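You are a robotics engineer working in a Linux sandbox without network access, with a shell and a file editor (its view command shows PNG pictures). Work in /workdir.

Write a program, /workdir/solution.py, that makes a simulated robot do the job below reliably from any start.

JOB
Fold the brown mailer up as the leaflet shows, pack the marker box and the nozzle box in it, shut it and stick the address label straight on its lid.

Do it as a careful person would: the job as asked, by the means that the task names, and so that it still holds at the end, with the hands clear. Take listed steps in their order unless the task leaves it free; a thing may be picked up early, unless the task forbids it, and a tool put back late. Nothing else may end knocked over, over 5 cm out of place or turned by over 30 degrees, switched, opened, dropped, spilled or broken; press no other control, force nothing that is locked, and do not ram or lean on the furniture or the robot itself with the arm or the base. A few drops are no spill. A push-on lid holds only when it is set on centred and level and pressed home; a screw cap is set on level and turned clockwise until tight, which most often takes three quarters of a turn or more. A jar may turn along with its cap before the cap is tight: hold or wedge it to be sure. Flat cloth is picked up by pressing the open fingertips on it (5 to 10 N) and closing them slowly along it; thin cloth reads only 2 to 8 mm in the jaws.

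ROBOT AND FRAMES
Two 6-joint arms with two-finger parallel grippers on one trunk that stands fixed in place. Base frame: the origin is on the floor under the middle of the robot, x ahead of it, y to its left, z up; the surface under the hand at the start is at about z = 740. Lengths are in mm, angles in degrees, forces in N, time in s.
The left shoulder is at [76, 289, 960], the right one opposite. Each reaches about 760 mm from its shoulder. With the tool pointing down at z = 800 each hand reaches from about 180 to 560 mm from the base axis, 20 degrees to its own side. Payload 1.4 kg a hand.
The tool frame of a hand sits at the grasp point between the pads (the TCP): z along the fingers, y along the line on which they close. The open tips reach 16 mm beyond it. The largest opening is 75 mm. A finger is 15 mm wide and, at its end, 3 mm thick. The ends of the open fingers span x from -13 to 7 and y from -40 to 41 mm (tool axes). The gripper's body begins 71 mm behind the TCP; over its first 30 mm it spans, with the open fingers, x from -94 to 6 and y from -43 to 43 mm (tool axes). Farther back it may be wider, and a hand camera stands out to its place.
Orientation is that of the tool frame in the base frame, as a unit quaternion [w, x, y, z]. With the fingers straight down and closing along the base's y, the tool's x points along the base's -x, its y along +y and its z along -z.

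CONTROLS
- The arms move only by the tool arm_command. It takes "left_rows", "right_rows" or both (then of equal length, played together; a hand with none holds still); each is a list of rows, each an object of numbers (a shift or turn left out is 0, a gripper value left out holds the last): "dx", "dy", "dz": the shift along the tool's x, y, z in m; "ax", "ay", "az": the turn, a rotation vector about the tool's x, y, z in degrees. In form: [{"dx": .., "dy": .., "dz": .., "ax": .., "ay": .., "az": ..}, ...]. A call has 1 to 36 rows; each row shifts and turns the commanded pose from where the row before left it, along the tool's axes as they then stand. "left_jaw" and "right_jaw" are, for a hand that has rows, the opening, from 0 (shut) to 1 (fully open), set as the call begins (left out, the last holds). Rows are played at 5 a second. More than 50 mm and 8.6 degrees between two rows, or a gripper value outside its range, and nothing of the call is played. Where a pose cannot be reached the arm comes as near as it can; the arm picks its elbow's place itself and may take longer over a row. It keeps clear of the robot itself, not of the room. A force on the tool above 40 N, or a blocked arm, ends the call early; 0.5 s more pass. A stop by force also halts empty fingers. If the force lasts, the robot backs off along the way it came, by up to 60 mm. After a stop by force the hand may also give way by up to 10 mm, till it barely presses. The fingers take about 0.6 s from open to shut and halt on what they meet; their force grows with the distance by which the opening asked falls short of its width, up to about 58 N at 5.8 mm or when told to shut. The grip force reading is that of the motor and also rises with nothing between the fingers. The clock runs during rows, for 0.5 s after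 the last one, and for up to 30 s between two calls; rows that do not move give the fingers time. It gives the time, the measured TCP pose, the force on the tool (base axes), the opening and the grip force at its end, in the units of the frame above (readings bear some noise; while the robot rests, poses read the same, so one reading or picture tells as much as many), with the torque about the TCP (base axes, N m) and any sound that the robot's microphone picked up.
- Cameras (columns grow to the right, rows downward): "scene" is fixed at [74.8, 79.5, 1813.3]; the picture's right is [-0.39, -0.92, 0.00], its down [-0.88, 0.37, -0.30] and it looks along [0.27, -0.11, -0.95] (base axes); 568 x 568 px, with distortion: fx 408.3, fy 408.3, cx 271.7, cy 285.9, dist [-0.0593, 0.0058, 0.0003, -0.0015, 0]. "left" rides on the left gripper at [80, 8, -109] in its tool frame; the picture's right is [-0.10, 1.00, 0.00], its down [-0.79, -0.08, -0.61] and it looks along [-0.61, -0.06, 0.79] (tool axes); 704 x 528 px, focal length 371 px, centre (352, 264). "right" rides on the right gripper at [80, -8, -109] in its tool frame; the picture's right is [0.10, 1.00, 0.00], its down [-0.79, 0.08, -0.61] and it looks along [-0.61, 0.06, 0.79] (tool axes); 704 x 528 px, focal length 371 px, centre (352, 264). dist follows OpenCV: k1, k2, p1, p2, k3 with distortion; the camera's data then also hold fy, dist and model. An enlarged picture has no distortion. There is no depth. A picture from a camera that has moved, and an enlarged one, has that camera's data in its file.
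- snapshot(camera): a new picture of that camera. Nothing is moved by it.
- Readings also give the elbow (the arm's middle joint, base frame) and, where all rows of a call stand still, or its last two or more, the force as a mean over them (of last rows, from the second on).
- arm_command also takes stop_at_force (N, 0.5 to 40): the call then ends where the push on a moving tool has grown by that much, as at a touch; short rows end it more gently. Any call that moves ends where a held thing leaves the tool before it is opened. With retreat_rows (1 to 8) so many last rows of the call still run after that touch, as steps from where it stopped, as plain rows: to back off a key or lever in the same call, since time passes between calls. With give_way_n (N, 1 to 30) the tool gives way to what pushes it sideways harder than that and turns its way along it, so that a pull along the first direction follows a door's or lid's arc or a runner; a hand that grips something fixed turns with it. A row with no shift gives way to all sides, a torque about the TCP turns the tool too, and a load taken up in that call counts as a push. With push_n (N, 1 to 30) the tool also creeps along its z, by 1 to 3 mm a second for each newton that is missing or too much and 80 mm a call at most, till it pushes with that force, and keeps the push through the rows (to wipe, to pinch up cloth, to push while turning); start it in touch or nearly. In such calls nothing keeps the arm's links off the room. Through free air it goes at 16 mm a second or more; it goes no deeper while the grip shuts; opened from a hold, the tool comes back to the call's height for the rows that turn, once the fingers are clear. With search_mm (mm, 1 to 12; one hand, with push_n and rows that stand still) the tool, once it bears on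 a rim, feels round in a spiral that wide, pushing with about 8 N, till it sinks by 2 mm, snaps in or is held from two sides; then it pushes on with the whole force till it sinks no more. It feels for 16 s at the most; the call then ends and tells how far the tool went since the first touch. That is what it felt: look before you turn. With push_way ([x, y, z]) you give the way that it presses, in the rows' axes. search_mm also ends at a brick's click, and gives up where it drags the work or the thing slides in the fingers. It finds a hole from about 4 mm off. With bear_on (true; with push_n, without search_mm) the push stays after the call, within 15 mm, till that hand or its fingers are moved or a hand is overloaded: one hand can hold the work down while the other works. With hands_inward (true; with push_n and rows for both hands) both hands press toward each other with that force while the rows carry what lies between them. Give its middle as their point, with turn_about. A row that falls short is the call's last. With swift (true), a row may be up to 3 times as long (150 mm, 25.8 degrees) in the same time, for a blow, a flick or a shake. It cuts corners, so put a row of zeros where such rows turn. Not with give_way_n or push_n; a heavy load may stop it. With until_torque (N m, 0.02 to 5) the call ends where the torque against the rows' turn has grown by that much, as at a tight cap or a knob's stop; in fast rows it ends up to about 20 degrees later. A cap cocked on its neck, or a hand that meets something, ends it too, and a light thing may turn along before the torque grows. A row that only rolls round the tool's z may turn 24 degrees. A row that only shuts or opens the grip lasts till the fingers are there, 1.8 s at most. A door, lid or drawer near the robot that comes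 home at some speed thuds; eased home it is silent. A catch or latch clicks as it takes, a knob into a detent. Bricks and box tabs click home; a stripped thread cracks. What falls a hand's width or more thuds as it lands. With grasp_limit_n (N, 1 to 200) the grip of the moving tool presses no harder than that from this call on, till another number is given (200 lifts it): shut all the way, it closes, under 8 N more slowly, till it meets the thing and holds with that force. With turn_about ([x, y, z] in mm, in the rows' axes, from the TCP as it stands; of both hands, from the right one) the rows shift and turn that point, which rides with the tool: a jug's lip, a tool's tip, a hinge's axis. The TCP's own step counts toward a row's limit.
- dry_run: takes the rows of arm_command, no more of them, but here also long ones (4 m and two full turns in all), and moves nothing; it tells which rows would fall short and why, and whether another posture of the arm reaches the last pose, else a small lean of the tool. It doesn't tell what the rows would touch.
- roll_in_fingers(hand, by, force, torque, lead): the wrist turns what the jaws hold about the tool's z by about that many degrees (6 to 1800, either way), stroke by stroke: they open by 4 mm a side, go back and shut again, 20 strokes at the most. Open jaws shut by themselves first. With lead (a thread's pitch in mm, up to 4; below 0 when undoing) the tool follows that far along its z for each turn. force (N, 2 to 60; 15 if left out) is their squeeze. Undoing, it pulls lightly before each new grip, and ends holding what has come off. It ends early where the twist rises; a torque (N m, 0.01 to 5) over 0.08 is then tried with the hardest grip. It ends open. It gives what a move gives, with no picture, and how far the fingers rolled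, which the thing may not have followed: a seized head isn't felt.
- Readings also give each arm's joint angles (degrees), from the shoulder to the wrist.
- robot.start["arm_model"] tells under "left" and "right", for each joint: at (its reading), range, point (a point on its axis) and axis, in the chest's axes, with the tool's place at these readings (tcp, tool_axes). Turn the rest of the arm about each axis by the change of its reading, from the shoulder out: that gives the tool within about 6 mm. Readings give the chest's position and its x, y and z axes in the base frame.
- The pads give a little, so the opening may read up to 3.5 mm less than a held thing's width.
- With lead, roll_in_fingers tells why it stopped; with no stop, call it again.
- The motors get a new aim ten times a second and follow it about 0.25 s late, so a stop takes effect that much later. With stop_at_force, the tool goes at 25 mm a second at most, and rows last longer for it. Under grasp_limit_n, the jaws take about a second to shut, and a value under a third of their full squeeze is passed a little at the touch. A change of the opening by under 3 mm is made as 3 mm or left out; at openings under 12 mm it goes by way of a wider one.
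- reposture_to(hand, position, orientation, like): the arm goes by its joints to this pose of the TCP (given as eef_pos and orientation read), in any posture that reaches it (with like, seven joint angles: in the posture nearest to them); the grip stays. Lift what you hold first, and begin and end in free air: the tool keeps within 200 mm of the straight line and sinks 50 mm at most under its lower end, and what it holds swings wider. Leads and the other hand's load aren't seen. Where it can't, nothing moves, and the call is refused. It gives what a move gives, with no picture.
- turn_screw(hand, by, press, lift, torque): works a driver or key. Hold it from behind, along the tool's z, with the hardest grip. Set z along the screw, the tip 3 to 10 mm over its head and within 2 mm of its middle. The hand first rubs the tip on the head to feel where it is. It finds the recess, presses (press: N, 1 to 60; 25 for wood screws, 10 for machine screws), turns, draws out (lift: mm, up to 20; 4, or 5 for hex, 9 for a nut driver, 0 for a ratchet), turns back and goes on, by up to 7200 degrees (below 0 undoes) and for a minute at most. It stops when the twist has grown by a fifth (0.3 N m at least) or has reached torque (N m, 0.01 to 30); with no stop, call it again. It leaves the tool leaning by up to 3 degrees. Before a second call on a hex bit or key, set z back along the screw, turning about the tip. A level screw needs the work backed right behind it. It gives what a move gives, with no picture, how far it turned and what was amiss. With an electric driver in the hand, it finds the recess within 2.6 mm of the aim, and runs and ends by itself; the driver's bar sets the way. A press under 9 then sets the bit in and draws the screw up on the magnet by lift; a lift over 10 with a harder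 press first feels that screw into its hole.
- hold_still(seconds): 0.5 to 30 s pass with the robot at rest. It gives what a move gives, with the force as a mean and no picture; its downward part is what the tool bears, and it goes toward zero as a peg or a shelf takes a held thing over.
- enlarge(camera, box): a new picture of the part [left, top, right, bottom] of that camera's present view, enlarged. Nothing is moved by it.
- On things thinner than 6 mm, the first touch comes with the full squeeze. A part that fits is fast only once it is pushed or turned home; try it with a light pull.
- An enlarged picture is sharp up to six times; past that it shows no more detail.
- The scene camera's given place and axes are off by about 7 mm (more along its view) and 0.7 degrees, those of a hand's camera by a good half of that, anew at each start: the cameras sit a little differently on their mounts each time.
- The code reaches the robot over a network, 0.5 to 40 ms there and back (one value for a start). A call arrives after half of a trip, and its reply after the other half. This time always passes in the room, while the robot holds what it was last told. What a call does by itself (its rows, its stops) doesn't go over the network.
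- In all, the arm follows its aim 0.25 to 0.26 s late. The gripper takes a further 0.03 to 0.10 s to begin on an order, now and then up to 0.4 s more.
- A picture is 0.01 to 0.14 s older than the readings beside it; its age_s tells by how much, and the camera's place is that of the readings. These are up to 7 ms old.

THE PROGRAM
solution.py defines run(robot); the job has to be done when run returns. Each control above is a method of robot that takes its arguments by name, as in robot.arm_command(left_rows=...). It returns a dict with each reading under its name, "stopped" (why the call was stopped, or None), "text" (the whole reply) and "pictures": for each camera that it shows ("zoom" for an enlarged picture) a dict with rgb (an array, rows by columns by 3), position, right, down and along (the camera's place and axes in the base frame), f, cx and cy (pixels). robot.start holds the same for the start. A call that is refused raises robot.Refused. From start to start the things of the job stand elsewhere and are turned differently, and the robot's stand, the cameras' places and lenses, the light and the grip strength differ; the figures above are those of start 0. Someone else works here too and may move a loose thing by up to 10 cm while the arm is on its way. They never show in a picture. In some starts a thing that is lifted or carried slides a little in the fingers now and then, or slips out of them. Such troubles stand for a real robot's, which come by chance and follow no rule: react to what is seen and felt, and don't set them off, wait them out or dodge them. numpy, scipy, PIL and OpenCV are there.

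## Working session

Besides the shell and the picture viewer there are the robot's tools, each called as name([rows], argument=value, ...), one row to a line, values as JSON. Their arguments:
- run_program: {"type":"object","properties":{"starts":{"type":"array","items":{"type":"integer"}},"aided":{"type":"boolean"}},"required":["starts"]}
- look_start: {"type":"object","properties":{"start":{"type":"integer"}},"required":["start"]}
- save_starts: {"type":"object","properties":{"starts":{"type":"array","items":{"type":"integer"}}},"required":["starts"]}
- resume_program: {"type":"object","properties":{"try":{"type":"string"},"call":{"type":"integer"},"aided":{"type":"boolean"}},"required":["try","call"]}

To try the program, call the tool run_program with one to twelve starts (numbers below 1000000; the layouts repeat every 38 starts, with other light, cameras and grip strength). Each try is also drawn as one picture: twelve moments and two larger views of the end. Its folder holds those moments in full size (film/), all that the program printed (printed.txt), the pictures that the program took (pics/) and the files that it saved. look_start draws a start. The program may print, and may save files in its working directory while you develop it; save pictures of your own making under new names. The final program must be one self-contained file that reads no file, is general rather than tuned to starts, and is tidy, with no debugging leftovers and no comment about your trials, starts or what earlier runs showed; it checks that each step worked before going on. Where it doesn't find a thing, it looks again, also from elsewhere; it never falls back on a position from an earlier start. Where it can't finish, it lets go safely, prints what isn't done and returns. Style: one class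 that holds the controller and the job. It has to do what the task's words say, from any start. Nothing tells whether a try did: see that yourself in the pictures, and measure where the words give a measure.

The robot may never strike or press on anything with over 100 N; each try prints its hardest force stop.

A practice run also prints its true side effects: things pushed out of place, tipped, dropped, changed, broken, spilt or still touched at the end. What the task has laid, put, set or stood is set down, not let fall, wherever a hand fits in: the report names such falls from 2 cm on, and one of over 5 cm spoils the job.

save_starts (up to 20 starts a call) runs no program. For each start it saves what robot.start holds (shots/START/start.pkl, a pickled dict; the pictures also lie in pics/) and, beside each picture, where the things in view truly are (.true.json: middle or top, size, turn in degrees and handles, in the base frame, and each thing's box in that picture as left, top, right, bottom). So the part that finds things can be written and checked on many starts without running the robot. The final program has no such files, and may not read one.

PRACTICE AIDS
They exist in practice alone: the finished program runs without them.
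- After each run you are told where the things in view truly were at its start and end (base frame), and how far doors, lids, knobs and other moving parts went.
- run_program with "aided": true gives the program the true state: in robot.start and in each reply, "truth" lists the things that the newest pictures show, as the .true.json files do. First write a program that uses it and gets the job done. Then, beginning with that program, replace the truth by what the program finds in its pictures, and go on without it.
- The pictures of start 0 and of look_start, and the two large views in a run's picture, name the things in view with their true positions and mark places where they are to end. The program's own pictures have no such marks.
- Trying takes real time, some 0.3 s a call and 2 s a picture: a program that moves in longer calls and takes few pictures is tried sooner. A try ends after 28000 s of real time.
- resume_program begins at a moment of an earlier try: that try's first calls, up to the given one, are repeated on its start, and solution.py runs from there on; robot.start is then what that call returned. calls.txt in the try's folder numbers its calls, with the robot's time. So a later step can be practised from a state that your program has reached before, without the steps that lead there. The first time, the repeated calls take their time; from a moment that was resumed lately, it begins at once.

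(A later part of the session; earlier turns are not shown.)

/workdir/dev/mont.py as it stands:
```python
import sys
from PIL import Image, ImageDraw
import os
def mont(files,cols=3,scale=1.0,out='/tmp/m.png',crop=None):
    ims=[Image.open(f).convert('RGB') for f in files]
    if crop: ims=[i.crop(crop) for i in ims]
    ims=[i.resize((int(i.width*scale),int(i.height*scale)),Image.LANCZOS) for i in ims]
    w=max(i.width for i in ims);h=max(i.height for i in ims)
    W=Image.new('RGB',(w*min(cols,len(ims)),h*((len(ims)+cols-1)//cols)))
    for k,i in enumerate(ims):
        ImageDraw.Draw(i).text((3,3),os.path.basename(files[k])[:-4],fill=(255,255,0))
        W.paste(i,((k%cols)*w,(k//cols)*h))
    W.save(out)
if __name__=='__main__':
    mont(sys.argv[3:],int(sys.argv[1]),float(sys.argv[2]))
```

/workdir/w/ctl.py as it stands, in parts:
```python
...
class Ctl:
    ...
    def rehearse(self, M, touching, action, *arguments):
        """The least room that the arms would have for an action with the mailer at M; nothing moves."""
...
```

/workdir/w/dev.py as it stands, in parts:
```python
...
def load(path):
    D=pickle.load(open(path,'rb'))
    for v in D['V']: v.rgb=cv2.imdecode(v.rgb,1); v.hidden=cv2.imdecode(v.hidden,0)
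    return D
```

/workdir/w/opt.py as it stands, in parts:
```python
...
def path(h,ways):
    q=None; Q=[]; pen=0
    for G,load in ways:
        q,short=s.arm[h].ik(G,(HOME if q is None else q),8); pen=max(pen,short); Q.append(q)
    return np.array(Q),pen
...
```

run_program(starts=[0,6,13,24,35], aided=true)

```text
start 0: the program ran to its end; ended at 179 s after 117 calls; force stops 0; side effects: none; picture: runs/064_start0/film.png
truly, at the start (base frame, mm): brown mailer middle [382.0, -150.0, 741.0], turned -122.0 degrees; marker box middle [382.0, 368.0, 758.0], turned -46.0 degrees; brown mailer inside top [386.0, -152.0, 743.0], turned -122.0 degrees; nozzle box middle [440.0, 308.0, 758.0], turned -46.0 degrees; address label middle [463.0, -479.0, 815.0], turned -68.0 degrees; brown mailer right outer wall middle [316.0, -257.0, 741.0], turned to -0.0 degrees (shut 90.0, open 0.0); brown mailer front wall middle [307.0, -103.0, 741.0], turned to 0.0 degrees (shut 90.0, open 0.0); brown mailer left front ear middle [368.0, -6.0, 741.0], turned to -0.0 degrees (shut 90.0, open 0.0); brown mailer right front ear middle [247.0, -202.0, 741.0], turned to -0.0 degrees (shut 90.0, open 0.0); brown mailer back wall middle [458.0, -196.0, 741.0], turned to -0.0 degrees (shut 90.0, open 0.0); brown mailer right wall top middle [298.0, -288.0, 741.0], turned to 0.0 degrees (shut 90.0, open 0.0); brown mailer right back ear middle [397.0, -294.0, 741.0], turned to 0.0 degrees (shut 90.0, open 0.0); brown mailer right inner wall middle [279.0, -318.0, 741.0], turned to 0.0 degrees (shut 90.0, open 0.0); brown mailer left outer wall middle [448.0, -42.0, 741.0], turned to -0.0 degrees (shut 90.0, open 0.0); brown mailer left wall top middle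 [467.0, -12.0, 741.0], turned to 0.0 degrees (shut 90.0, open 0.0); brown mailer left inner wall middle [485.0, 18.0, 741.0], turned to 0.0 degrees (shut 90.0, open 0.0)
truly, at the end (base frame, mm): brown mailer middle [383.0, -149.0, 741.0], turned -122.0 degrees; marker box middle [382.0, 368.0, 758.0], turned -46.0 degrees; brown mailer inside top [386.0, -151.0, 743.0], turned -122.0 degrees; nozzle box middle [440.0, 308.0, 758.0], turned -46.0 degrees; address label middle [463.0, -479.0, 815.0], turned -68.0 degrees; brown mailer right inner wall middle [280.0, -317.0, 742.0], turned to -0.0 degrees (shut 90.0, open 0.0); web order board middle [404.0, 331.0, 744.0], turned -46.0 degrees; brown mailer right wall top middle [298.0, -287.0, 742.0], turned to -0.0 degrees (shut 90.0, open 0.0); brown mailer right outer wall middle [317.0, -257.0, 742.0], turned to 0.0 degrees (shut 90.0, open 0.0); brown mailer right back ear middle [397.0, -293.0, 742.0], turned to 0.0 degrees (shut 90.0, open 0.0); label feeder middle [500.0, -463.0, 777.0], turned -68.0 degrees; brown mailer right front ear middle [248.0, -201.0, 742.0], turned to -0.0 degrees (shut 90.0, open 0.0); brown mailer right lid wing middle [478.0, -332.0, 742.0], turned to 0.0 degrees (shut 90.0, open 0.0); brown mailer back wall middle [459.0, -196.0, 742.0], turned to 0.0 degrees (shut 90.0, open 0.0); brown mailer front wall middle [307.0, -103.0, 742.0], turned to 0.1 degrees (shut 90.0, open 0.0); brown mailer lid middle [533.0, -242.0, 742.0], turned to -0.0 degrees (shut 90.0, open 0.0)
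truly, parts that move: brown mailer right outer wall turns from 90 (shut) to 0 (open) degrees: -0 at the start, -0 to -0 on the way, 0 at the end; brown mailer front wall turns from 90 (shut) to 0 (open) degrees: 0 at the start, 0 to 0.1 on the way, 0.1 at the end; brown mailer left front ear turns from 90 (shut) to 0 (open) degrees: -0 at the start, -0 to -0 on the way, 0 at the end; brown mailer right front ear turns from 90 (shut) to 0 (open) degrees: -0 at the start, -0 to -0 on the way, -0 at the end; brown mailer back wall turns from 90 (shut) to 0 (open) degrees: -0 at the start, -0 to -0 on the way, 0 at the end; brown mailer right wall top turns from 90 (shut) to 0 (open) degrees: 0 at the start, 0 to 0 on the way, -0 at the end; brown mailer right back ear turns from 90 (shut) to 0 (open) degrees: 0 at the start, 0 to 0 on the way, 0 at the end; brown mailer right inner wall turns from 90 (shut) to 0 (open) degrees: 0 at the start, 0 to 0 on the way, -0 at the end

start 6: the program ran to its end; ended at 205 s after 114 calls; force stops 0; side effects: none; picture: runs/064_start6/film.png
truly, at the start (base frame, mm): brown mailer middle [455.0, -174.0, 741.0], turned -108.0 degrees; marker box middle [460.0, 273.0, 758.0], turned -139.0 degrees; brown mailer inside top [459.0, -176.0, 743.0], turned -108.0 degrees; nozzle box middle [397.0, 218.0, 758.0], turned -139.0 degrees; address label middle [506.0, -484.0, 815.0], turned -69.0 degrees; brown mailer right front ear middle [336.0, -256.0, 741.0], turned to -0.0 degrees (shut 90.0, open 0.0); brown mailer right outer wall middle [416.0, -294.0, 741.0], turned to -0.0 degrees (shut 90.0, open 0.0); brown mailer right wall top middle [404.0, -328.0, 741.0], turned to 0.0 degrees (shut 90.0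, open 0.0); brown mailer right inner wall middle [393.0, -361.0, 741.0], turned to 0.0 degrees (shut 90.0, open 0.0); brown mailer front wall middle [371.0, -146.0, 741.0], turned to 0.0 degrees (shut 90.0, open 0.0); brown mailer left front ear middle [408.0, -38.0, 741.0], turned to -0.0 degrees (shut 90.0, open 0.0); brown mailer right back ear middle [502.0, -311.0, 741.0], turned to 0.0 degrees (shut 90.0, open 0.0); web order board middle [422.0, 253.0, 744.0], turned -139.0 degrees; brown mailer left inner wall middle [517.0, 13.0, 741.0], turned to 0.0 degrees (shut 90.0, open 0.0); brown mailer left wall top middle [506.0, -21.0, 741.0], turned to 0.0 degrees (shut 90.0, open 0.0); brown mailer back wall middle [540.0, -202.0, 741.0], turned to -0.0 degrees (shut 90.0, open 0.0)
truly, at the end (base frame, mm): brown mailer middle [455.0, -174.0, 741.0], turned -108.0 degrees; marker box middle [460.0, 273.0, 758.0], turned -139.0 degrees; brown mailer inside top [459.0, -175.0, 743.0], turned -108.0 degrees; nozzle box middle [397.0, 218.0, 758.0], turned -139.0 degrees; address label middle [506.0, -484.0, 815.0], turned -69.0 degrees; brown mailer right inner wall middle [393.0, -361.0, 742.0], turned to -0.0 degrees (shut 90.0, open 0.0); brown mailer right wall top middle [404.0, -327.0, 742.0], turned to -0.0 degrees (shut 90.0, open 0.0); brown mailer right front ear middle [336.0, -256.0, 742.0], turned to 0.0 degrees (shut 90.0, open 0.0); brown mailer right outer wall middle [415.0, -293.0, 742.0], turned to 0.0 degrees (shut 90.0, open 0.0); brown mailer right back ear middle [502.0, -310.0, 742.0], turned to 0.0 degrees (shut 90.0, open 0.0); label feeder middle [543.0, -469.0, 777.0], turned -69.0 degrees; brown mailer front wall middle [371.0,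 -146.0, 742.0], turned to -0.0 degrees (shut 90.0, open 0.0); brown mailer right lid wing middle [589.0, -330.0, 742.0], turned to -0.0 degrees (shut 90.0, open 0.0); brown mailer back wall middle [539.0, -202.0, 742.0], turned to 0.0 degrees (shut 90.0, open 0.0); brown mailer lid middle [622.0, -229.0, 742.0], turned to -0.0 degrees (shut 90.0, open 0.0); brown mailer left front ear middle [408.0, -37.0, 742.0], turned to 0.0 degrees (shut 90.0, open 0.0)
truly, parts that move: brown mailer right front ear turns from 90 (shut) to 0 (open) degrees: -0 at the start, -0 to -0 on the way, 0 at the end; brown mailer right outer wall turns from 90 (shut) to 0 (open) degrees: -0 at the start, -0 to -0 on the way, 0 at the end; brown mailer right wall top turns from 90 (shut) to 0 (open) degrees: 0 at the start, 0 to 0 on the way, -0 at the end; brown mailer right inner wall turns from 90 (shut) to 0 (open) degrees: 0 at the start, 0 to 0 on the way, -0 at the end; brown mailer front wall turns from 90 (shut) to 0 (open) degrees: 0 at the start, 0 to 0.2 on the way, -0 at the end; brown mailer left front ear turns from 90 (shut) to 0 (open) degrees: -0 at the start, -0 to -0 on the way, 0 at the end; brown mailer right back ear turns from 90 (shut) to 0 (open) degrees: 0 at the start, 0 to 0 on the way, 0 at the end; brown mailer left inner wall turns from 90 (shut) to 0 (open) degrees: 0 at the start, 0 to 0 on the way, -0 at the end

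start 13: the program ran to its end; ended at 256 s after 183 calls; force stops 0; side effects: none; picture: runs/064_start13/film.png
truly, at the start (base frame, mm): brown mailer middle [287.0, 113.0, 741.0], turned -102.0 degrees; marker box middle [345.0, 510.0, 758.0], turned -28.0 degrees; brown mailer inside top [291.0, 112.0, 743.0], turned -102.0 degrees; nozzle box middle [419.0, 471.0, 758.0], turned -28.0 degrees; address label middle [417.0, -276.0, 815.0], turned -60.0 degrees; brown mailer right outer wall middle [260.0, -10.0, 741.0], turned to -0.0 degrees (shut 90.0, open 0.0); brown mailer right wall top middle [252.0, -45.0, 741.0], turned to 0.0 degrees (shut 90.0, open 0.0); brown mailer right back ear middle [348.0, -18.0, 741.0], turned to 0.0 degrees (shut 90.0, open 0.0); brown mailer right inner wall middle [244.0, -79.0, 741.0], turned to 0.0 degrees (shut 90.0, open 0.0); brown mailer right front ear middle [176.0, 20.0, 741.0], turned to -0.0 degrees (shut 90.0, open 0.0); brown mailer back wall middle [374.0, 94.0, 741.0], turned to -0.0 degrees (shut 90.0, open 0.0); brown mailer front wall middle [200.0, 132.0, 741.0], turned to 0.0 degrees (shut 90.0, open 0.0); brown mailer right lid wing middle [436.0, -28.0, 741.0], turned to 0.0 degrees (shut 90.0, open 0.0); brown mailer lid middle [459.0, 75.0, 741.0], turned to -0.0 degrees (shut 90.0, open 0.0); brown mailer left outer wall middle [314.0, 236.0, 741.0], turned to -0.0 degrees (shut 90.0, open 0.0); brown mailer left back ear middle [397.0, 207.0, 741.0], turned to 0.0 degrees (shut 90.0, open 0.0)
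truly, at the end (base frame, mm): brown mailer middle [358.0, 71.0, 742.0], turned -101.0 degrees; marker box middle [345.0, 510.0, 758.0], turned -28.0 degrees; brown mailer inside top [362.0, 70.0, 743.0], turned -101.0 degrees; nozzle box middle [419.0, 471.0, 758.0], turned -28.0 degrees; address label middle [417.0, -276.0, 815.0], turned -60.0 degrees; web order board middle [378.0, 482.0, 744.0], turned -28.0 degrees; brown mailer left inner wall middle [395.0, 264.0, 742.0], turned to -0.0 degrees (shut 90.0, open 0.0); label feeder middle [452.0, -256.0, 777.0], turned -60.0 degrees; brown mailer left wall top middle [389.0, 230.0, 742.0], turned to -0.0 degrees (shut 90.0, open 0.0); brown mailer left front ear middle [294.0, 200.0, 742.0], turned to -0.0 degrees (shut 90.0, open 0.0); brown mailer left outer wall middle [382.0, 194.0, 742.0], turned to 0.0 degrees (shut 90.0, open 0.0); brown mailer right inner wall middle [321.0, -123.0, 742.0], turned to -0.0 degrees (shut 90.0, open 0.0); brown mailer left back ear middle [466.0, 167.0, 742.0], turned to 0.1 degrees (shut 90.0, open 0.0); web order leaflet middle [645.0, 420.0, 873.0], turned -90.0 degrees; brown mailer right wall top middle [328.0, -88.0, 742.0], turned to -0.0 degrees (shut 90.0, open 0.0); brown mailer front wall middle [271.0, 87.0, 742.0], turned to 0.1 degrees (shut 90.0, open 0.0)
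truly, parts that move: brown mailer right outer wall turns from 90 (shut) to 0 (open) degrees: -0 at the start, -0 to -0 on the way, 0 at the end; brown mailer right wall top turns from 90 (shut) to 0 (open) degrees: 0 at the start, 0 to 0 on the way, -0 at the end; brown mailer right back ear turns from 90 (shut) to 0 (open) degrees: 0 at the start, 0 to 138.5 on the way, 81.7 at the end; brown mailer right inner wall turns from 90 (shut) to 0 (open) degrees: 0 at the start, 0 to 0 on the way, -0 at the end; brown mailer right front ear turns from 90 (shut) to 0 (open) degrees: -0 at the start, -0 to -0 on the way, 0 at the end; brown mailer back wall turns from 90 (shut) to 0 (open) degrees: -0 at the start, -0 to -0 on the way, -0 at the end; brown mailer front wall turns from 90 (shut) to 0 (open) degrees: 0 at the start, 0 to 0.1 on the way, 0.1 at the end; brown mailer right lid wing turns from 90 (shut) to 0 (open) degrees: 0 at the start, 0 to 0.1 on the way, 0.1 at the end

start 24: the program ran to its end; ended at 56 s after 28 calls; force stops 0; side effects: none; picture: runs/064_start24/film.png
truly, at the start (base frame, mm): brown mailer middle [447.0, -25.0, 741.0], turned -54.0 degrees; marker box middle [443.0, 370.0, 758.0], turned 26.0 degrees; brown mailer inside top [450.0, -23.0, 743.0], turned -54.0 degrees; nozzle box middle [518.0, 406.0, 758.0], turned 26.0 degrees; address label middle [567.0, -350.0, 815.0], turned -124.0 degrees; brown mailer left front ear middle [308.0, 17.0, 741.0], turned to -0.0 degrees (shut 90.0, open 0.0); brown mailer front wall middle [375.0, -77.0, 741.0], turned to 0.0 degrees (shut 90.0, open 0.0); brown mailer left outer wall middle [373.0, 77.0, 741.0], turned to -0.0 degrees (shut 90.0, open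 0.0); brown mailer left wall top middle [352.0, 106.0, 741.0], turned to -0.0 degrees (shut 90.0, open 0.0); brown mailer left inner wall middle [332.0, 135.0, 741.0], turned to 0.0 degrees (shut 90.0, open 0.0); brown mailer right front ear middle [442.0, -170.0, 741.0], turned to -0.0 degrees (shut 90.0, open 0.0); web order board middle [485.0, 379.0, 744.0], turned 26.0 degrees; brown mailer left back ear middle [451.0, 119.0, 741.0], turned to 0.0 degrees (shut 90.0, open 0.0); brown mailer back wall middle [519.0, 27.0, 741.0], turned to -0.0 degrees (shut 90.0, open 0.0); brown mailer right outer wall middle [520.0, -127.0, 741.0], turned to -0.0 degrees (shut 90.0, open 0.0); brown mailer right wall top middle [541.0, -157.0, 741.0], turned to 0.0 degrees (shut 90.0, open 0.0)
truly, at the end (base frame, mm): brown mailer middle [447.0, -25.0, 741.0], turned -54.0 degrees; marker box middle [443.0, 370.0, 758.0], turned 26.0 degrees; brown mailer inside top [450.0, -23.0, 743.0], turned -54.0 degrees; nozzle box middle [518.0, 406.0, 758.0], turned 26.0 degrees; address label middle [567.0, -350.0, 815.0], turned -124.0 degrees; web order board middle [485.0, 379.0, 744.0], turned 26.0 degrees; brown mailer left inner wall middle [332.0, 135.0, 741.0], turned to 0.0 degrees (shut 90.0, open 0.0); brown mailer left wall top middle [352.0, 106.0, 741.0], turned to -0.0 degrees (shut 90.0, open 0.0); brown mailer left back ear middle [451.0, 119.0, 741.0], turned to 0.0 degrees (shut 90.0, open 0.0); brown mailer left outer wall middle [373.0, 77.0, 741.0], turned to -0.0 degrees (shut 90.0, open 0.0); brown mailer left lid wing middle [528.0, 164.0, 741.0], turned to 0.0 degrees (shut 90.0, open 0.0); brown mailer left front ear middle [308.0, 17.0, 741.0], turned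 to -0.0 degrees (shut 90.0, open 0.0); top badge cabinet drawer middle [160.0, -910.0, 767.0], slid to 0.0 (shut 0.0, open 315.0)
truly, parts that move: brown mailer left front ear turns from 90 (shut) to 0 (open) degrees: -0 at the start, -0 to -0 on the way, -0 at the end; brown mailer front wall turns from 90 (shut) to 0 (open) degrees: 0 at the start, 0 to 0 on the way, 0 at the end; brown mailer left outer wall turns from 90 (shut) to 0 (open) degrees: -0 at the start, -0 to -0 on the way, -0 at the end; brown mailer left wall top turns from 90 (shut) to 0 (open) degrees: -0 at the start, -0 to -0 on the way, -0 at the end; brown mailer left inner wall turns from 90 (shut) to 0 (open) degrees: 0 at the start, 0 to 0 on the way, 0 at the end; brown mailer right front ear turns from 90 (shut) to 0 (open) degrees: -0 at the start, -0 to -0 on the way, -0 at the end; brown mailer left back ear turns from 90 (shut) to 0 (open) degrees: 0 at the start, 0 to 0 on the way, 0 at the end; brown mailer back wall turns from 90 (shut) to 0 (open) degrees: -0 at the start, -0 to -0 on the way, -0 at the end

start 35: the program ran to its end; ended at 182 s after 115 calls; force stops 0; side effects: none; picture: runs/064_start35/film.png
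truly, at the start (base frame, mm): brown mailer middle [408.0, -31.0, 741.0], turned -90.0 degrees; marker box middle [412.0, 330.0, 758.0], turned 32.0 degrees; brown mailer inside top [412.0, -31.0, 743.0], turned -90.0 degrees; nozzle box middle [483.0, 375.0, 758.0], turned 32.0 degrees; address label middle [463.0, -379.0, 815.0], turned -95.0 degrees; brown mailer right front ear middle [321.0, -147.0, 741.0], turned to -0.0 degrees (shut 90.0, open 0.0); brown mailer front wall middle [319.0, -32.0, 741.0], turned to 0.0 degrees (shut 90.0, open 0.0); brown mailer right outer wall middle [408.0, -157.0, 741.0], turned to -0.0 degrees (shut 90.0, open 0.0); brown mailer right wall top middle [409.0, -193.0, 741.0], turned to 0.0 degrees (shut 90.0, open 0.0); brown mailer right inner wall middle [409.0, -228.0, 741.0], turned to 0.0 degrees (shut 90.0, open 0.0); brown mailer left front ear middle [320.0, 83.0, 741.0], turned to -0.0 degrees (shut 90.0, open 0.0); brown mailer left wall top middle [407.0, 131.0, 741.0], turned to 0.0 degrees (shut 90.0, open 0.0); brown mailer left inner wall middle [407.0, 166.0, 741.0], turned to 0.0 degrees (shut 90.0, open 0.0); brown mailer left outer wall middle [407.0, 95.0, 741.0], turned to -0.0 degrees (shut 90.0, open 0.0); brown mailer right back ear middle [496.0, -146.0, 741.0], turned to 0.0 degrees (shut 90.0, open 0.0); brown mailer back wall middle [497.0, -31.0, 741.0], turned to -0.0 degrees (shut 90.0, open 0.0)
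truly, at the end (base frame, mm): brown mailer middle [407.0, -32.0, 742.0], turned -90.0 degrees; marker box middle [412.0, 330.0, 758.0], turned 32.0 degrees; brown mailer inside top [411.0, -31.0, 743.0], turned -90.0 degrees; nozzle box middle [483.0, 375.0, 758.0], turned 32.0 degrees; address label middle [463.0, -379.0, 815.0], turned -95.0 degrees; web order board middle [452.0, 344.0, 744.0], turned 32.0 degrees; label feeder middle [504.0, -382.0, 777.0], turned -95.0 degrees; brown mailer right inner wall middle [408.0, -229.0, 742.0], turned to -0.0 degrees (shut 90.0, open 0.0); brown mailer right wall top middle [408.0, -193.0, 742.0], turned to -0.0 degrees (shut 90.0, open 0.0); brown mailer left inner wall middle [407.0, 166.0, 742.0], turned to -0.0 degrees (shut 90.0, open 0.0); brown mailer right front ear middle [320.0, -147.0, 742.0], turned to 0.0 degrees (shut 90.0, open 0.0); brown mailer right outer wall middle [408.0, -158.0, 742.0], turned to 0.0 degrees (shut 90.0, open 0.0); brown mailer left wall top middle [407.0, 130.0, 742.0], turned to -0.0 degrees (shut 90.0, open 0.0); brown mailer left front ear middle [319.0, 83.0, 742.0], turned to 0.0 degrees (shut 90.0, open 0.0); brown mailer left outer wall middle [407.0, 94.0, 742.0], turned to 0.0 degrees (shut 90.0, open 0.0); brown mailer right back ear middle [495.0, -146.0, 742.0], turned to 0.0 degrees (shut 90.0, open 0.0)
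truly, parts that move: brown mailer right front ear turns from 90 (shut) to 0 (open) degrees: -0 at the start, -0 to -0 on the way, 0 at the end; brown mailer front wall turns from 90 (shut) to 0 (open) degrees: 0 at the start, 0 to 0 on the way, -0 at the end; brown mailer right outer wall turns from 90 (shut) to 0 (open) degrees: -0 at the start, -0 to -0 on the way, 0 at the end; brown mailer right wall top turns from 90 (shut) to 0 (open) degrees: 0 at the start, 0 to 0 on the way, -0 at the end; brown mailer right inner wall turns from 90 (shut) to 0 (open) degrees: 0 at the start, 0 to 0 on the way, -0 at the end; brown mailer left front ear turns from 90 (shut) to 0 (open) degrees: -0 at the start, -0 to -0 on the way, 0 at the end; brown mailer left wall top turns from 90 (shut) to 0 (open) degrees: 0 at the start, 0 to 0 on the way, -0 at the end; brown mailer left inner wall turns from 90 (shut) to 0 (open) degrees: 0 at the start, 0 to 0 on the way, -0 at the end
```

```bash
cd /workdir; for s in 0 6 13 24 35; do echo "#### $s"; grep -E "^==|way|!!|>>|PRINT|Error|look.*step|STOP" runs/064_start$s/log.txt | cut -c1-170; done
```

```text
#### 0
== 55 raise the front wall t=103 real=224 cpu=17
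  way front_wall left 1s
  >> 77 stopped in row 8 (left hand): the arm was blocked (hand on something outside); the commanded pose is now the measured one
  PRINT Trouble while trying to raise the front wall: the left arm was stopped: stopped in row 8 (left hand): the arm was blocked (hand on something outside); the command
  look 86 step slr moved 0 M(394,-141,-120) err (1,-0,-0.0) 0.79/381 rbe -1/0 fw 0/0 lbe -1/? 0.6s
== 87 raise the front wall t=141 real=298 cpu=19
  way front_wall left 1s
  >> 107 stopped in row 8 (left hand): the arm was blocked (hand on something outside); the commanded pose is now the measured one
  PRINT Trouble while trying to raise the front wall: the left arm was stopped: stopped in row 8 (left hand): the arm was blocked (hand on something outside); the command
  look 116 step slr moved 1 M(394,-141,-120) err (1,-0,-0.0) 0.78/377 rbe 0/0 fw 0/0 lbe -1/? 0.6s
== 117 GAVE UP t=178 real=366 cpu=21
#### 6
== 59 raise the front wall t=125 real=250 cpu=19
  way front_wall left 1s
  >> 77 stopped in row 5 (right hand): the arm was blocked (hand on something outside); the commanded pose is now the measured one
  PRINT Trouble while trying to raise the front wall: the right arm was stopped: stopped in row 5 (right hand): the arm was blocked (hand on something outside); the comma
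  look 85 step sr moved 1 M(452,-169,-107) err (-0,-0,0.0) 0.80/302 rbe 0/0 fw 0/0 lbe 0/? 0.5s
== 86 raise the front wall t=164 real=314 cpu=21
  way front_wall left 1s
  >> 105 stopped in row 5 (right hand): the arm was blocked (hand on something outside); the commanded pose is now the measured one
  PRINT Trouble while trying to raise the front wall: the right arm was stopped: stopped in row 5 (right hand): the arm was blocked (hand on something outside); the comma
  look 113 step sr moved 0 M(451,-169,-107) err (-0,-1,0.0) 0.85/317 rbe 0/0 fw 0/0 lbe 0/? 0.4s
== 114 GAVE UP t=204 real=391 cpu=23
#### 13
== 55 raise the front wall t=99 real=214 cpu=15
  way drag (395,45,-103) left -50 2s
  look 81 step slr moved 48 M(355,66,-100) err (-1,-0,0.7) 0.03/16 0.66/344 lbe 2/0 fw -5/0 rbe 18/? 1.7s
== 82 raise the front wall t=125 real=278 cpu=19
  way back_ear right 0s
  look 121 step slr moved 0 M(356,66,-100) err (-0,0,0.7) 0.66/344 0.65/342 lbe 2/0 fw -6/0 rbe 2/? 1.7s
== 122 raise the front wall t=176 real=381 cpu=24
  way back_ear right 1s
  look 182 step slr moved 1 M(356,66,-100) err (-1,1,0.7) 0.69/366 0.64/337 lbe 1/0 fw -6/0 rbe 82/? 2.0s
== 183 GAVE UP t=256 real=555 cpu=29
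#### 24
ValueError: zero-size array to reduction operation maximum which has no identity
#### 35
== 55 raise the front wall t=108 real=216 cpu=17
  way front_wall right 0s
  >> 77 stopped in row 5 (left hand): the arm was blocked (hand on something outside); the commanded pose is now the measured one
  PRINT Trouble while trying to raise the front wall: the left arm was stopped: stopped in row 5 (left hand): the arm was blocked (hand on something outside); the command
  look 86 step slr moved 1 M(400,-23,-89) err (-0,-1,-0.1) 0.74/349 rbe 0/0 fw -1/? lbe 1/? 0.5s
== 87 raise the front wall t=146 real=275 cpu=18
  way front_wall right 0s
  >> 105 stopped in row 5 (left hand): the arm was blocked (hand on something outside); the commanded pose is now the measured one
  PRINT Trouble while trying to raise the front wall: the left arm was stopped: stopped in row 5 (left hand): the arm was blocked (hand on something outside); the command
  look 114 step slr moved 1 M(400,-24,-89) err (-1,0,-0.1) 0.74/346 rbe 0/0 fw -1/? lbe 1/? 0.5s
== 115 GAVE UP t=181 real=341 cpu=20
```

```bash
cd /workdir; sed -n 1,22p runs/064_start0/log.txt | cut -c1-140; echo; grep -B8 -m1 ">>" runs/064_start35/log.txt | cut -c1-140; tail -22 runs/064_start24/log.txt; grep -rh "blocked" runs/0[0-5]*/printed.txt runs/0[0-5]*/log.txt 2>/dev/null | cut -c1-200 | head; cat w/stub.py | head -30
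```

```text
discover 5 m [ 392. -160.] -122  l [612. 256.] -90 
cal 45 M [ 394.4 -141.6] -120 table [223. 829.] res [3.8 3.8 3.6 2.1] 20 tips 2.6
discover 54 l [602. 280.] -89  l [ 479. -471.] -66 (-0,-6,0.1) mb [379. 377.] -134 (0,1,-0.1) nb [438. 318.] -134 (-1,1,-0.1) b [407. 345.] 
== 55 raise the front wall t=103 real=224 cpu=17
  way front_wall left 1s
  look 60 hold slr moved 0 M(394,-141,-120) err (-0,-0,-0.0) 0.87/274  0.2s
     61 hold 30 r at [-9.4 35.5 10.1] lag [-2.6  2.5  1.9] w 30.4
     65 hold 32 r at [-0.5 30.5 -4.1] lag [-11.5   7.5   8.1] w 30.4
  look 68 peel slr moved 0 M(394,-141,-120) err (-0,-0,-0.1) 0.75/225  0.2s
     69 peel 86 l at [ -32.2 -109.1    9.8] lag [0.2 3.7 1.8] w 42.1
     74 peel 88 l at [ -35.3 -111.6    1.6] lag [3.3 8.2 3.1] w 41.7
     75 peel 89 l at [-36.9 -97.9   4.1] lag [ 4.9 -2.5  0.6] w 42.5
     76 bear 36 r at [ 0.8 28.6 -4.2] lag [-12.6   9.4   8.2] w 30.4
  >> 77 stopped in row 8 (left hand): the arm was blocked (hand on something outside); the commanded pose is now the measured one
  PRINT Trouble while trying to raise the front wall: the left arm was stopped: stopped in row 8 (left hand): the arm was blocked (hand on s
     78 lift 268 l at [ -52.5 -102.2   60.8] lag [-0.4 -8.   0. ] w 42.1
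     79 lift 268 r at [24.7 34.1 49.5] lag [-6.8  5.3  7.2] w 30.4
  look 86 step slr moved 0 M(394,-141,-120) err (1,-0,-0.0) 0.79/381 rbe -1/0 fw 0/0 lbe -1/? 0.6s
== 87 raise the front wall t=141 real=298 cpu=19
  way front_wall left 1s
  look 92 hold slr moved 1 M(394,-141,-120) err (1,-0,-0.1) 0.87/276  0.2s
     93 hold 30 r at [-10.5  36.6  10.1] lag [-1.5  1.4  1.9] w 30.0

  way front_wall right 0s
  look 60 hold slr moved 1 M(400,-24,-88) err (1,-0,0.2) 0.92/265  0.2s
     61 hold 30 l at [11.9 35.7 11.6] lag [0.1 2.3 0.4] w 30.2
     66 hold 32 l at [ 3.1 31.  -6.5] lag [ 8.9  7.  10.5] w 30.2
  look 69 peel slr moved 0 M(400,-24,-88) err (1,-0,0.2) 0.78/217  0.2s
     70 peel 86 r at [  33.8 -108.    10.3] lag [-1.8  2.6  1.4] w 42.0
     75 peel 88 r at [  36.7 -111.7    1.9] lag [-4.7  8.3  2.7] w 41.9
     76 peel 89 r at [ 37.5 -97.6   5. ] lag [-5.5 -2.8 -0.3] w 42.4
  >> 77 stopped in row 5 (left hand): the arm was blocked (hand on something outside); the commanded pose is now the measured one
discover 5 m [ 207. -648.] -10  l [701. 372.] -88 
^^^^^^^^^^^^^^^
  File "/workdir/w/eye.py", line 231, in fingertips
    red, lens = np.max([view.rgb[..., 0] for view in views], 0).astype('f4'), SimpleNamespace(**vars(self.lens[h]))
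                ~~~~~~^^^^^^^^^^^^^^^^^^^^^^^^^^^^^^^^^^^^^^^^^
    return _wrapreduction(a, np.maximum, 'max', axis, None, out,
                          keepdims=keepdims, initial=initial, where=where)
    return ufunc.reduce(obj, axis, dtype, out, **passkwargs)
           ~~~~~~~~~~~~^^^^^^^^^^^^^^^^^^^^^^^^^^^^^^^^^^^^^
ValueError: zero-size array to reduction operation maximum which has no identity

import sys,runpy,time; sys.path.insert(0,'/workdir/w')
from dev import *
from ctl import *
class Stub:
    class Refused(Exception): pass
    def __init__(s,k):
        s.start=pickle.load(open(f'/workdir/shots/{k}/start.pkl','rb')); s.r=dict(s.start); s.job=None
    def sync(s,j):
        s.job=j; s.q=dict(j.goal); s.report(); j.reading=s.r
    def report(s):
        s.r=dict(s.r); s.r['text']='time\nheard: click, click'; s.r['stopped']=None
        for h in HANDS:
            F=fk(s.job.arm[h],s.q[h]+PLAY*s.job.way[h])@inv(TIP); s.r[h+'_eef_pos']=F[:3,3]; s.r[h+'_orientation']=np.roll(Rotation.from_matrix(F[:3,:3]).as_quat(),1); s.r[h+'_joint angles']=np.insert(s.q[h],2,0)
        return s.r
    def arm_command(s,**k):
        j=s.job
        for h in HANDS:
            if h+'_jaw' in k: s.r[h+'_width']=max(getattr(s,'width',2.3),75*k[h+'_jaw'])
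            for w in k.get(h+'_rows',[]):
                assert np.linalg.norm([w['dx'],w['dy'],w['dz']])<=.05 and np.linalg.norm([w['ax'],w['ay'],w['az']])<=8.6
            if h+'_rows' in k: s.q[h]=j.goal[h]
        return s.report()
    def hold_still(s,**k): return s.r
    def reposture_to(s,**k): return s.r
class Ghost:
    """mixin: no pictures; records least clearances"""
    def look(s,*a): return 0
    def settle(s,*a): pass
    def follow(s,h,path,**k):
        q=np.array([p[0] for p in path]); C,R=s.spheres(h,q,s.jaw[h]); g=OTHER[h]; D,S=s.spheres(g,s.goal[g],s.jaw[g])
```

```bash
cd /workdir; sed -n 4,75p runs/064_start13/log.txt | cut -c1-130
```

```text
== 55 raise the front wall t=99 real=214 cpu=15
  way drag (395,45,-103) left -50 2s
  look 59 hold slr moved 0 M(285,108,-102) err (-0,-0,-0.1) 0.72/228  0.2s
     60 hold 30 l at [-0.9 -4.7 11.9] lag [0.9 4.7 0.1] w 60.0
     63 hold 32 l at [-3.9 -8.   0.9] lag [3.9 8.  3.1] w 59.9
     64 bear 36 l at [-5.3 -9.   1.1] lag [5.3 9.  2.9] w 60.0
     65 bear 36 l at [-3.  -5.5  1.4] lag [3.  5.5 2.6] w 59.9
     66 bear 36 l at [-3.7 -6.7  1.6] lag [3.7 6.7 2.4] w 59.9
     67 bear 36 l at [ -5.1 -10.3   1.6] lag [ 5.1 10.3  2.4] w 60.0
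     68 bear 36 l at [-4.  -8.6  1.6] lag [4.  8.6 2.4] w 60.0
     69 bear 36 l at [ -4.9 -10.3   1.6] lag [ 4.9 10.3  2.4] w 60.0
     70 bear 36 l at [-3.5 -6.8  2. ] lag [3.5 6.8 2. ] w 60.0
     71 bear 36 l at [-2.9 -7.4  2.1] lag [2.8 7.4 1.9] w 60.0
     72 bear 36 l at [-3.4 -6.3  2.1] lag [3.4 6.3 1.9] w 59.9
     73 bear 36 l at [-4.1 -8.4  2. ] lag [4.1 8.4 2. ] w 60.0
     74 lift 268 l at [-0.8 -0.2 45.2] lag [ 0.8  0.2 -1.2] w 60.0
  look 81 step slr moved 48 M(355,66,-100) err (-1,-0,0.7) 0.03/16 0.66/344 lbe 2/0 fw -5/0 rbe 18/? 1.7s
== 82 raise the front wall t=125 real=278 cpu=19
  way back_ear right 0s
  look 90 hold slr moved 1 M(356,66,-100) err (-0,0,0.6) 0.66/246 0.60/225 rbe 18/0 fw -5/0 1.2s
     91 hold 30 l at [ 1.2 42.  11.5] lag [-1.2  3.   0.5] w 75.0
     94 hold 32 l at [-4.8 39.   0.7] lag [4.8 6.  3.3] w 74.7
  look 100 fold slr moved 0 M(356,66,-100) err (-0,0,0.7) 0.64/218 0.58/196 rbe 18/0 fw -5/0 1.0s
     101 fold 115 r at [151.3  82.1   2.9] lag [-1.7  1.9  1.2] w 0.0
     104 fold 117 r at [106.5  86.9  36.5] lag [12.1 -2.9 -6.4] w 0.0
     105 fold 120 r at [91.4 87.9 48.5] lag [ 14.3  -3.9 -11.1] w 0.0
     106 fold 120 r at [91.6 85.  43. ] lag [ 4.6 -1.  -2.8] w 0.0
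     107 fold 120 r at [84.3 84.  40.5] lag [2.  0.  0.1] w 0.0
     108 fold 120 r at [75.  83.1 38.9] lag [ 1.5  0.9 -0.6] w 0.0
     109 fold 120 r at [66.6 82.6 33.5] lag [1.  1.4 0.3] w 0.0
     110 fold 120 r at [61.2 80.9 24.1] lag [-1.   3.1  3. ] w 0.0
     112 fold 123 r at [116.   82.9  76.9] lag [-0.9  1.1 -0.1] w 0.0
     113 lift 268 l at [-14.8  43.5  62.5] lag [-2.4  1.5 -1. ] w 75.0
  look 121 step slr moved 0 M(356,66,-100) err (-0,0,0.7) 0.66/344 0.65/342 lbe 2/0 fw -6/0 rbe 2/? 1.7s
== 122 raise the front wall t=176 real=381 cpu=24
  way back_ear right 1s
  look 127 hold slr moved 1 M(356,65,-100) err (-0,1,0.6) 0.73/220 fw -6/0 0.2s
     128 hold 30 l at [ 1.6 41.1 10.8] lag [-1.6  3.9  1.2] w 75.0
     133 hold 32 l at [-3.9 37.1 -0.1] lag [3.9 7.9 4.1] w 74.9
  look 136 peel slr moved 0 M(356,66,-100) err (-0,1,0.7) 0.70/192 fw -6/0 0.2s
     137 peel 86 r at [133.   80.2  10.2] lag [-1.8  1.8 -0.4] w 32.3
     142 peel 88 r at [135.6  78.4  -2.7] lag [-6.5  3.6  5.4] w 32.1
     143 peel 89 r at [124.9  78.7  -0.1] lag [1.2 3.3 2.8] w 32.7
     144 bear 36 l at [-0.3 39.9  2.4] lag [0.4 5.1 1.6] w 74.9
     145 peel 91 r at [124.1  78.4   0. ] lag [2.1 3.6 2.8] w 33.1
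     146 peel 93 r at [121.7  79.1  15. ] lag [ 3.1  2.9 -0.6] w 33.1
     147 peel 93 r at [118.   77.8  23.6] lag [ 5.9  4.2 -5.2] w 32.9
     148 peel 93 r at [117.4  77.6  25.8] lag [ 5.5  4.4 -3.3] w 32.9
     149 peel 93 r at [115.4  77.8  31.7] lag [ 5.1  4.2 -2.3] w 32.9
     150 peel 93 r at [108.8  77.7  44.3] lag [ 4.   4.3 -0.9] w 32.5
     152 peel 96 r at [115.3  77.5  36.5] lag [ 4.8  4.5 -2.7] w 32.5
     153 bear 36 l at [-3.1 38.7  0.7] lag [3.2 6.2 3.3] w 74.9
     154 peel 98 r at [140.5  82.3  65.2] lag [-2.1 -0.3 -0.2] w 32.3
  look 161 fold slr moved 0 M(356,65,-100) err (-0,1,0.7) 0.66/228 0.60/206 rbe 18/25 fw -6/0 1.1s
     162 fold 115 r at [152.   83.    2.8] lag [-2.4  1.   1.2] w 0.0
     165 fold 117 r at [117.   84.1  31.6] lag [ 1.7 -0.1 -1.5] w 0.0
     166 fold 120 r at [100.2  84.4  40.6] lag [ 5.6 -0.4 -3.3] w 0.0
     167 fold 120 r at [94.5 84.3 41.7] lag [ 1.7 -0.3 -1.5] w 0.0
     168 fold 120 r at [89.2 84.  39.2] lag [-3.  -0.   1.4] w 0.0
     169 fold 120 r at [78.2 82.9 37.2] lag [-1.7  1.1  1.1] w 0.0
     170 fold 120 r at [68.9 83.6 33.6] lag [-1.3  0.3  0.2] w 0.0
     171 fold 120 r at [61.4 83.4 26.6] lag [-1.2  0.6  0.5] w 0.0
     173 fold 123 r at [114.9  83.7  76.8] lag [ 0.1  0.3 -0. ] w 0.0
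     174 lift 268 l at [-14.8  45.   59.1] lag [-2.5 -0.2  2.3] w 75.0
  look 182 step slr moved 1 M(356,66,-100) err (-1,1,0.7) 0.69/366 0.64/337 lbe 1/0 fw -6/0 rbe 82/? 2.0s
== 183 GAVE UP t=256 real=555 cpu=29
```

```bash
cd /workdir; python dev/mont.py 1 1 runs/064_start13/ov/81.jpg runs/064_start13/ov/182.jpg runs/064_start24/ov/5.jpg; cat > /tmp/e.py <<'E'
import sys; sys.path.insert(0,'/workdir/t')
from why import *
for run,n,h in(('064_start0',55,'left'),('064_start35',55,'right'),('064_start6',59,'left')):
    D=pickle.load(open(f'/workdir/runs/{run}/st/{n}.pkl','rb')); s=Job.__new__(Job); s.__dict__=D; s.reading={}
    class W(Job):
        def play(g,h,P,**k):
            if np.abs(g.load[h]).max()>6 and g.k<7:
                g.k+=1; A=fk(g.arm[h],g.goal[h])@inv(TIP)
                print(h,g.load[h][:3],len(P),'gap',[tuple(np.round(gap(A,fk(g.arm[h],p)@inv(TIP))).astype(int).tolist()) for p in P[-4:]],P[-1]-g.goal[h])
            super().play(h,P,**k)
    s.__class__=W; s.k=0; s.k=2; s.rehearse(s.M,(),'front_wall',h); print()
E
python /tmp/e.py
```

```text
right [  0.  -0. -25.] 12 gap [(91, 17), (101, 19), (110, 21), (120, 23)] [ 0.3  7.2  4.4  9.  10.2 -0.6]
right [ -5.6   3.3 -25. ] 5 gap [(134, 26), (141, 27), (149, 29), (156, 31)] [ 1.8  8.   5.9 15.7  4.6  1.7]
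left [11.2 -6.6 -4. ] 8 gap [(87, 18), (97, 20), (106, 21), (115, 23)] [ -2.2  -1.3  -3.3 -16.6   6.5  -3.4]
left [11.6 -6.8  0.2] 12 gap [(125, 26), (127, 26), (130, 26), (134, 26)] [ -2.2  -2.6  -4.1 -17.7   6.   -3.7]
left [11.5 -6.8 -0.7] 2 gap [(123, 24), (121, 25)] [ -1.5  -2.2  -2.8 -18.    6.4  -3.3]

left [ -0.  -0. -25.] 12 gap [(121, 20), (134, 23), (148, 25), (161, 28)] [ 0.4  9.5  5.5  9.8 12.2  0. ]
left [ -6.5  -0.1 -25. ] 5 gap [(172, 31), (179, 32), (185, 34), (192, 36)] [ 2.  10.3  7.  17.   7.1  2. ]
right [13.   0.2 -4. ] 8 gap [(75, 16), (83, 17), (91, 19), (99, 20)] [ -2.6  -1.2  -3.  -12.5   9.9  -3.5]
right [13.4  0.2  0.2] 12 gap [(106, 23), (108, 23), (111, 23), (114, 23)] [ -2.7  -2.2  -3.7 -13.8  10.1  -3.7]
right [13.4  0.2 -0.7] 2 gap [(100, 20), (101, 22)] [ -1.9  -1.9  -2.4 -14.   10.1  -3.1]

right [  0.  -0. -25.] 12 gap [(98, 17), (108, 19), (118, 21), (129, 23)] [ 0.4  8.4  4.8  6.1 11.3  0.6]
right [ -6.2   2.  -25. ] 5 gap [(143, 26), (151, 28), (159, 30), (166, 32)] [ 1.6  9.3  6.5 14.2  7.3  2.2]
left [12.4 -4.  -4. ] 8 gap [(80, 16), (89, 18), (98, 19), (107, 21)] [ -3.2  -0.9  -2.6 -14.4   8.7  -3.5]
left [12.7 -4.1  0.2] 12 gap [(119, 24), (121, 24), (124, 24), (128, 25)] [ -3.3  -2.4  -3.5 -15.8   8.5  -3.7]
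left [12.7 -4.1 -0.7] 2 gap [(117, 23), (113, 23)] [ -2.5  -2.   -2.2 -16.    8.7  -3.6]
```

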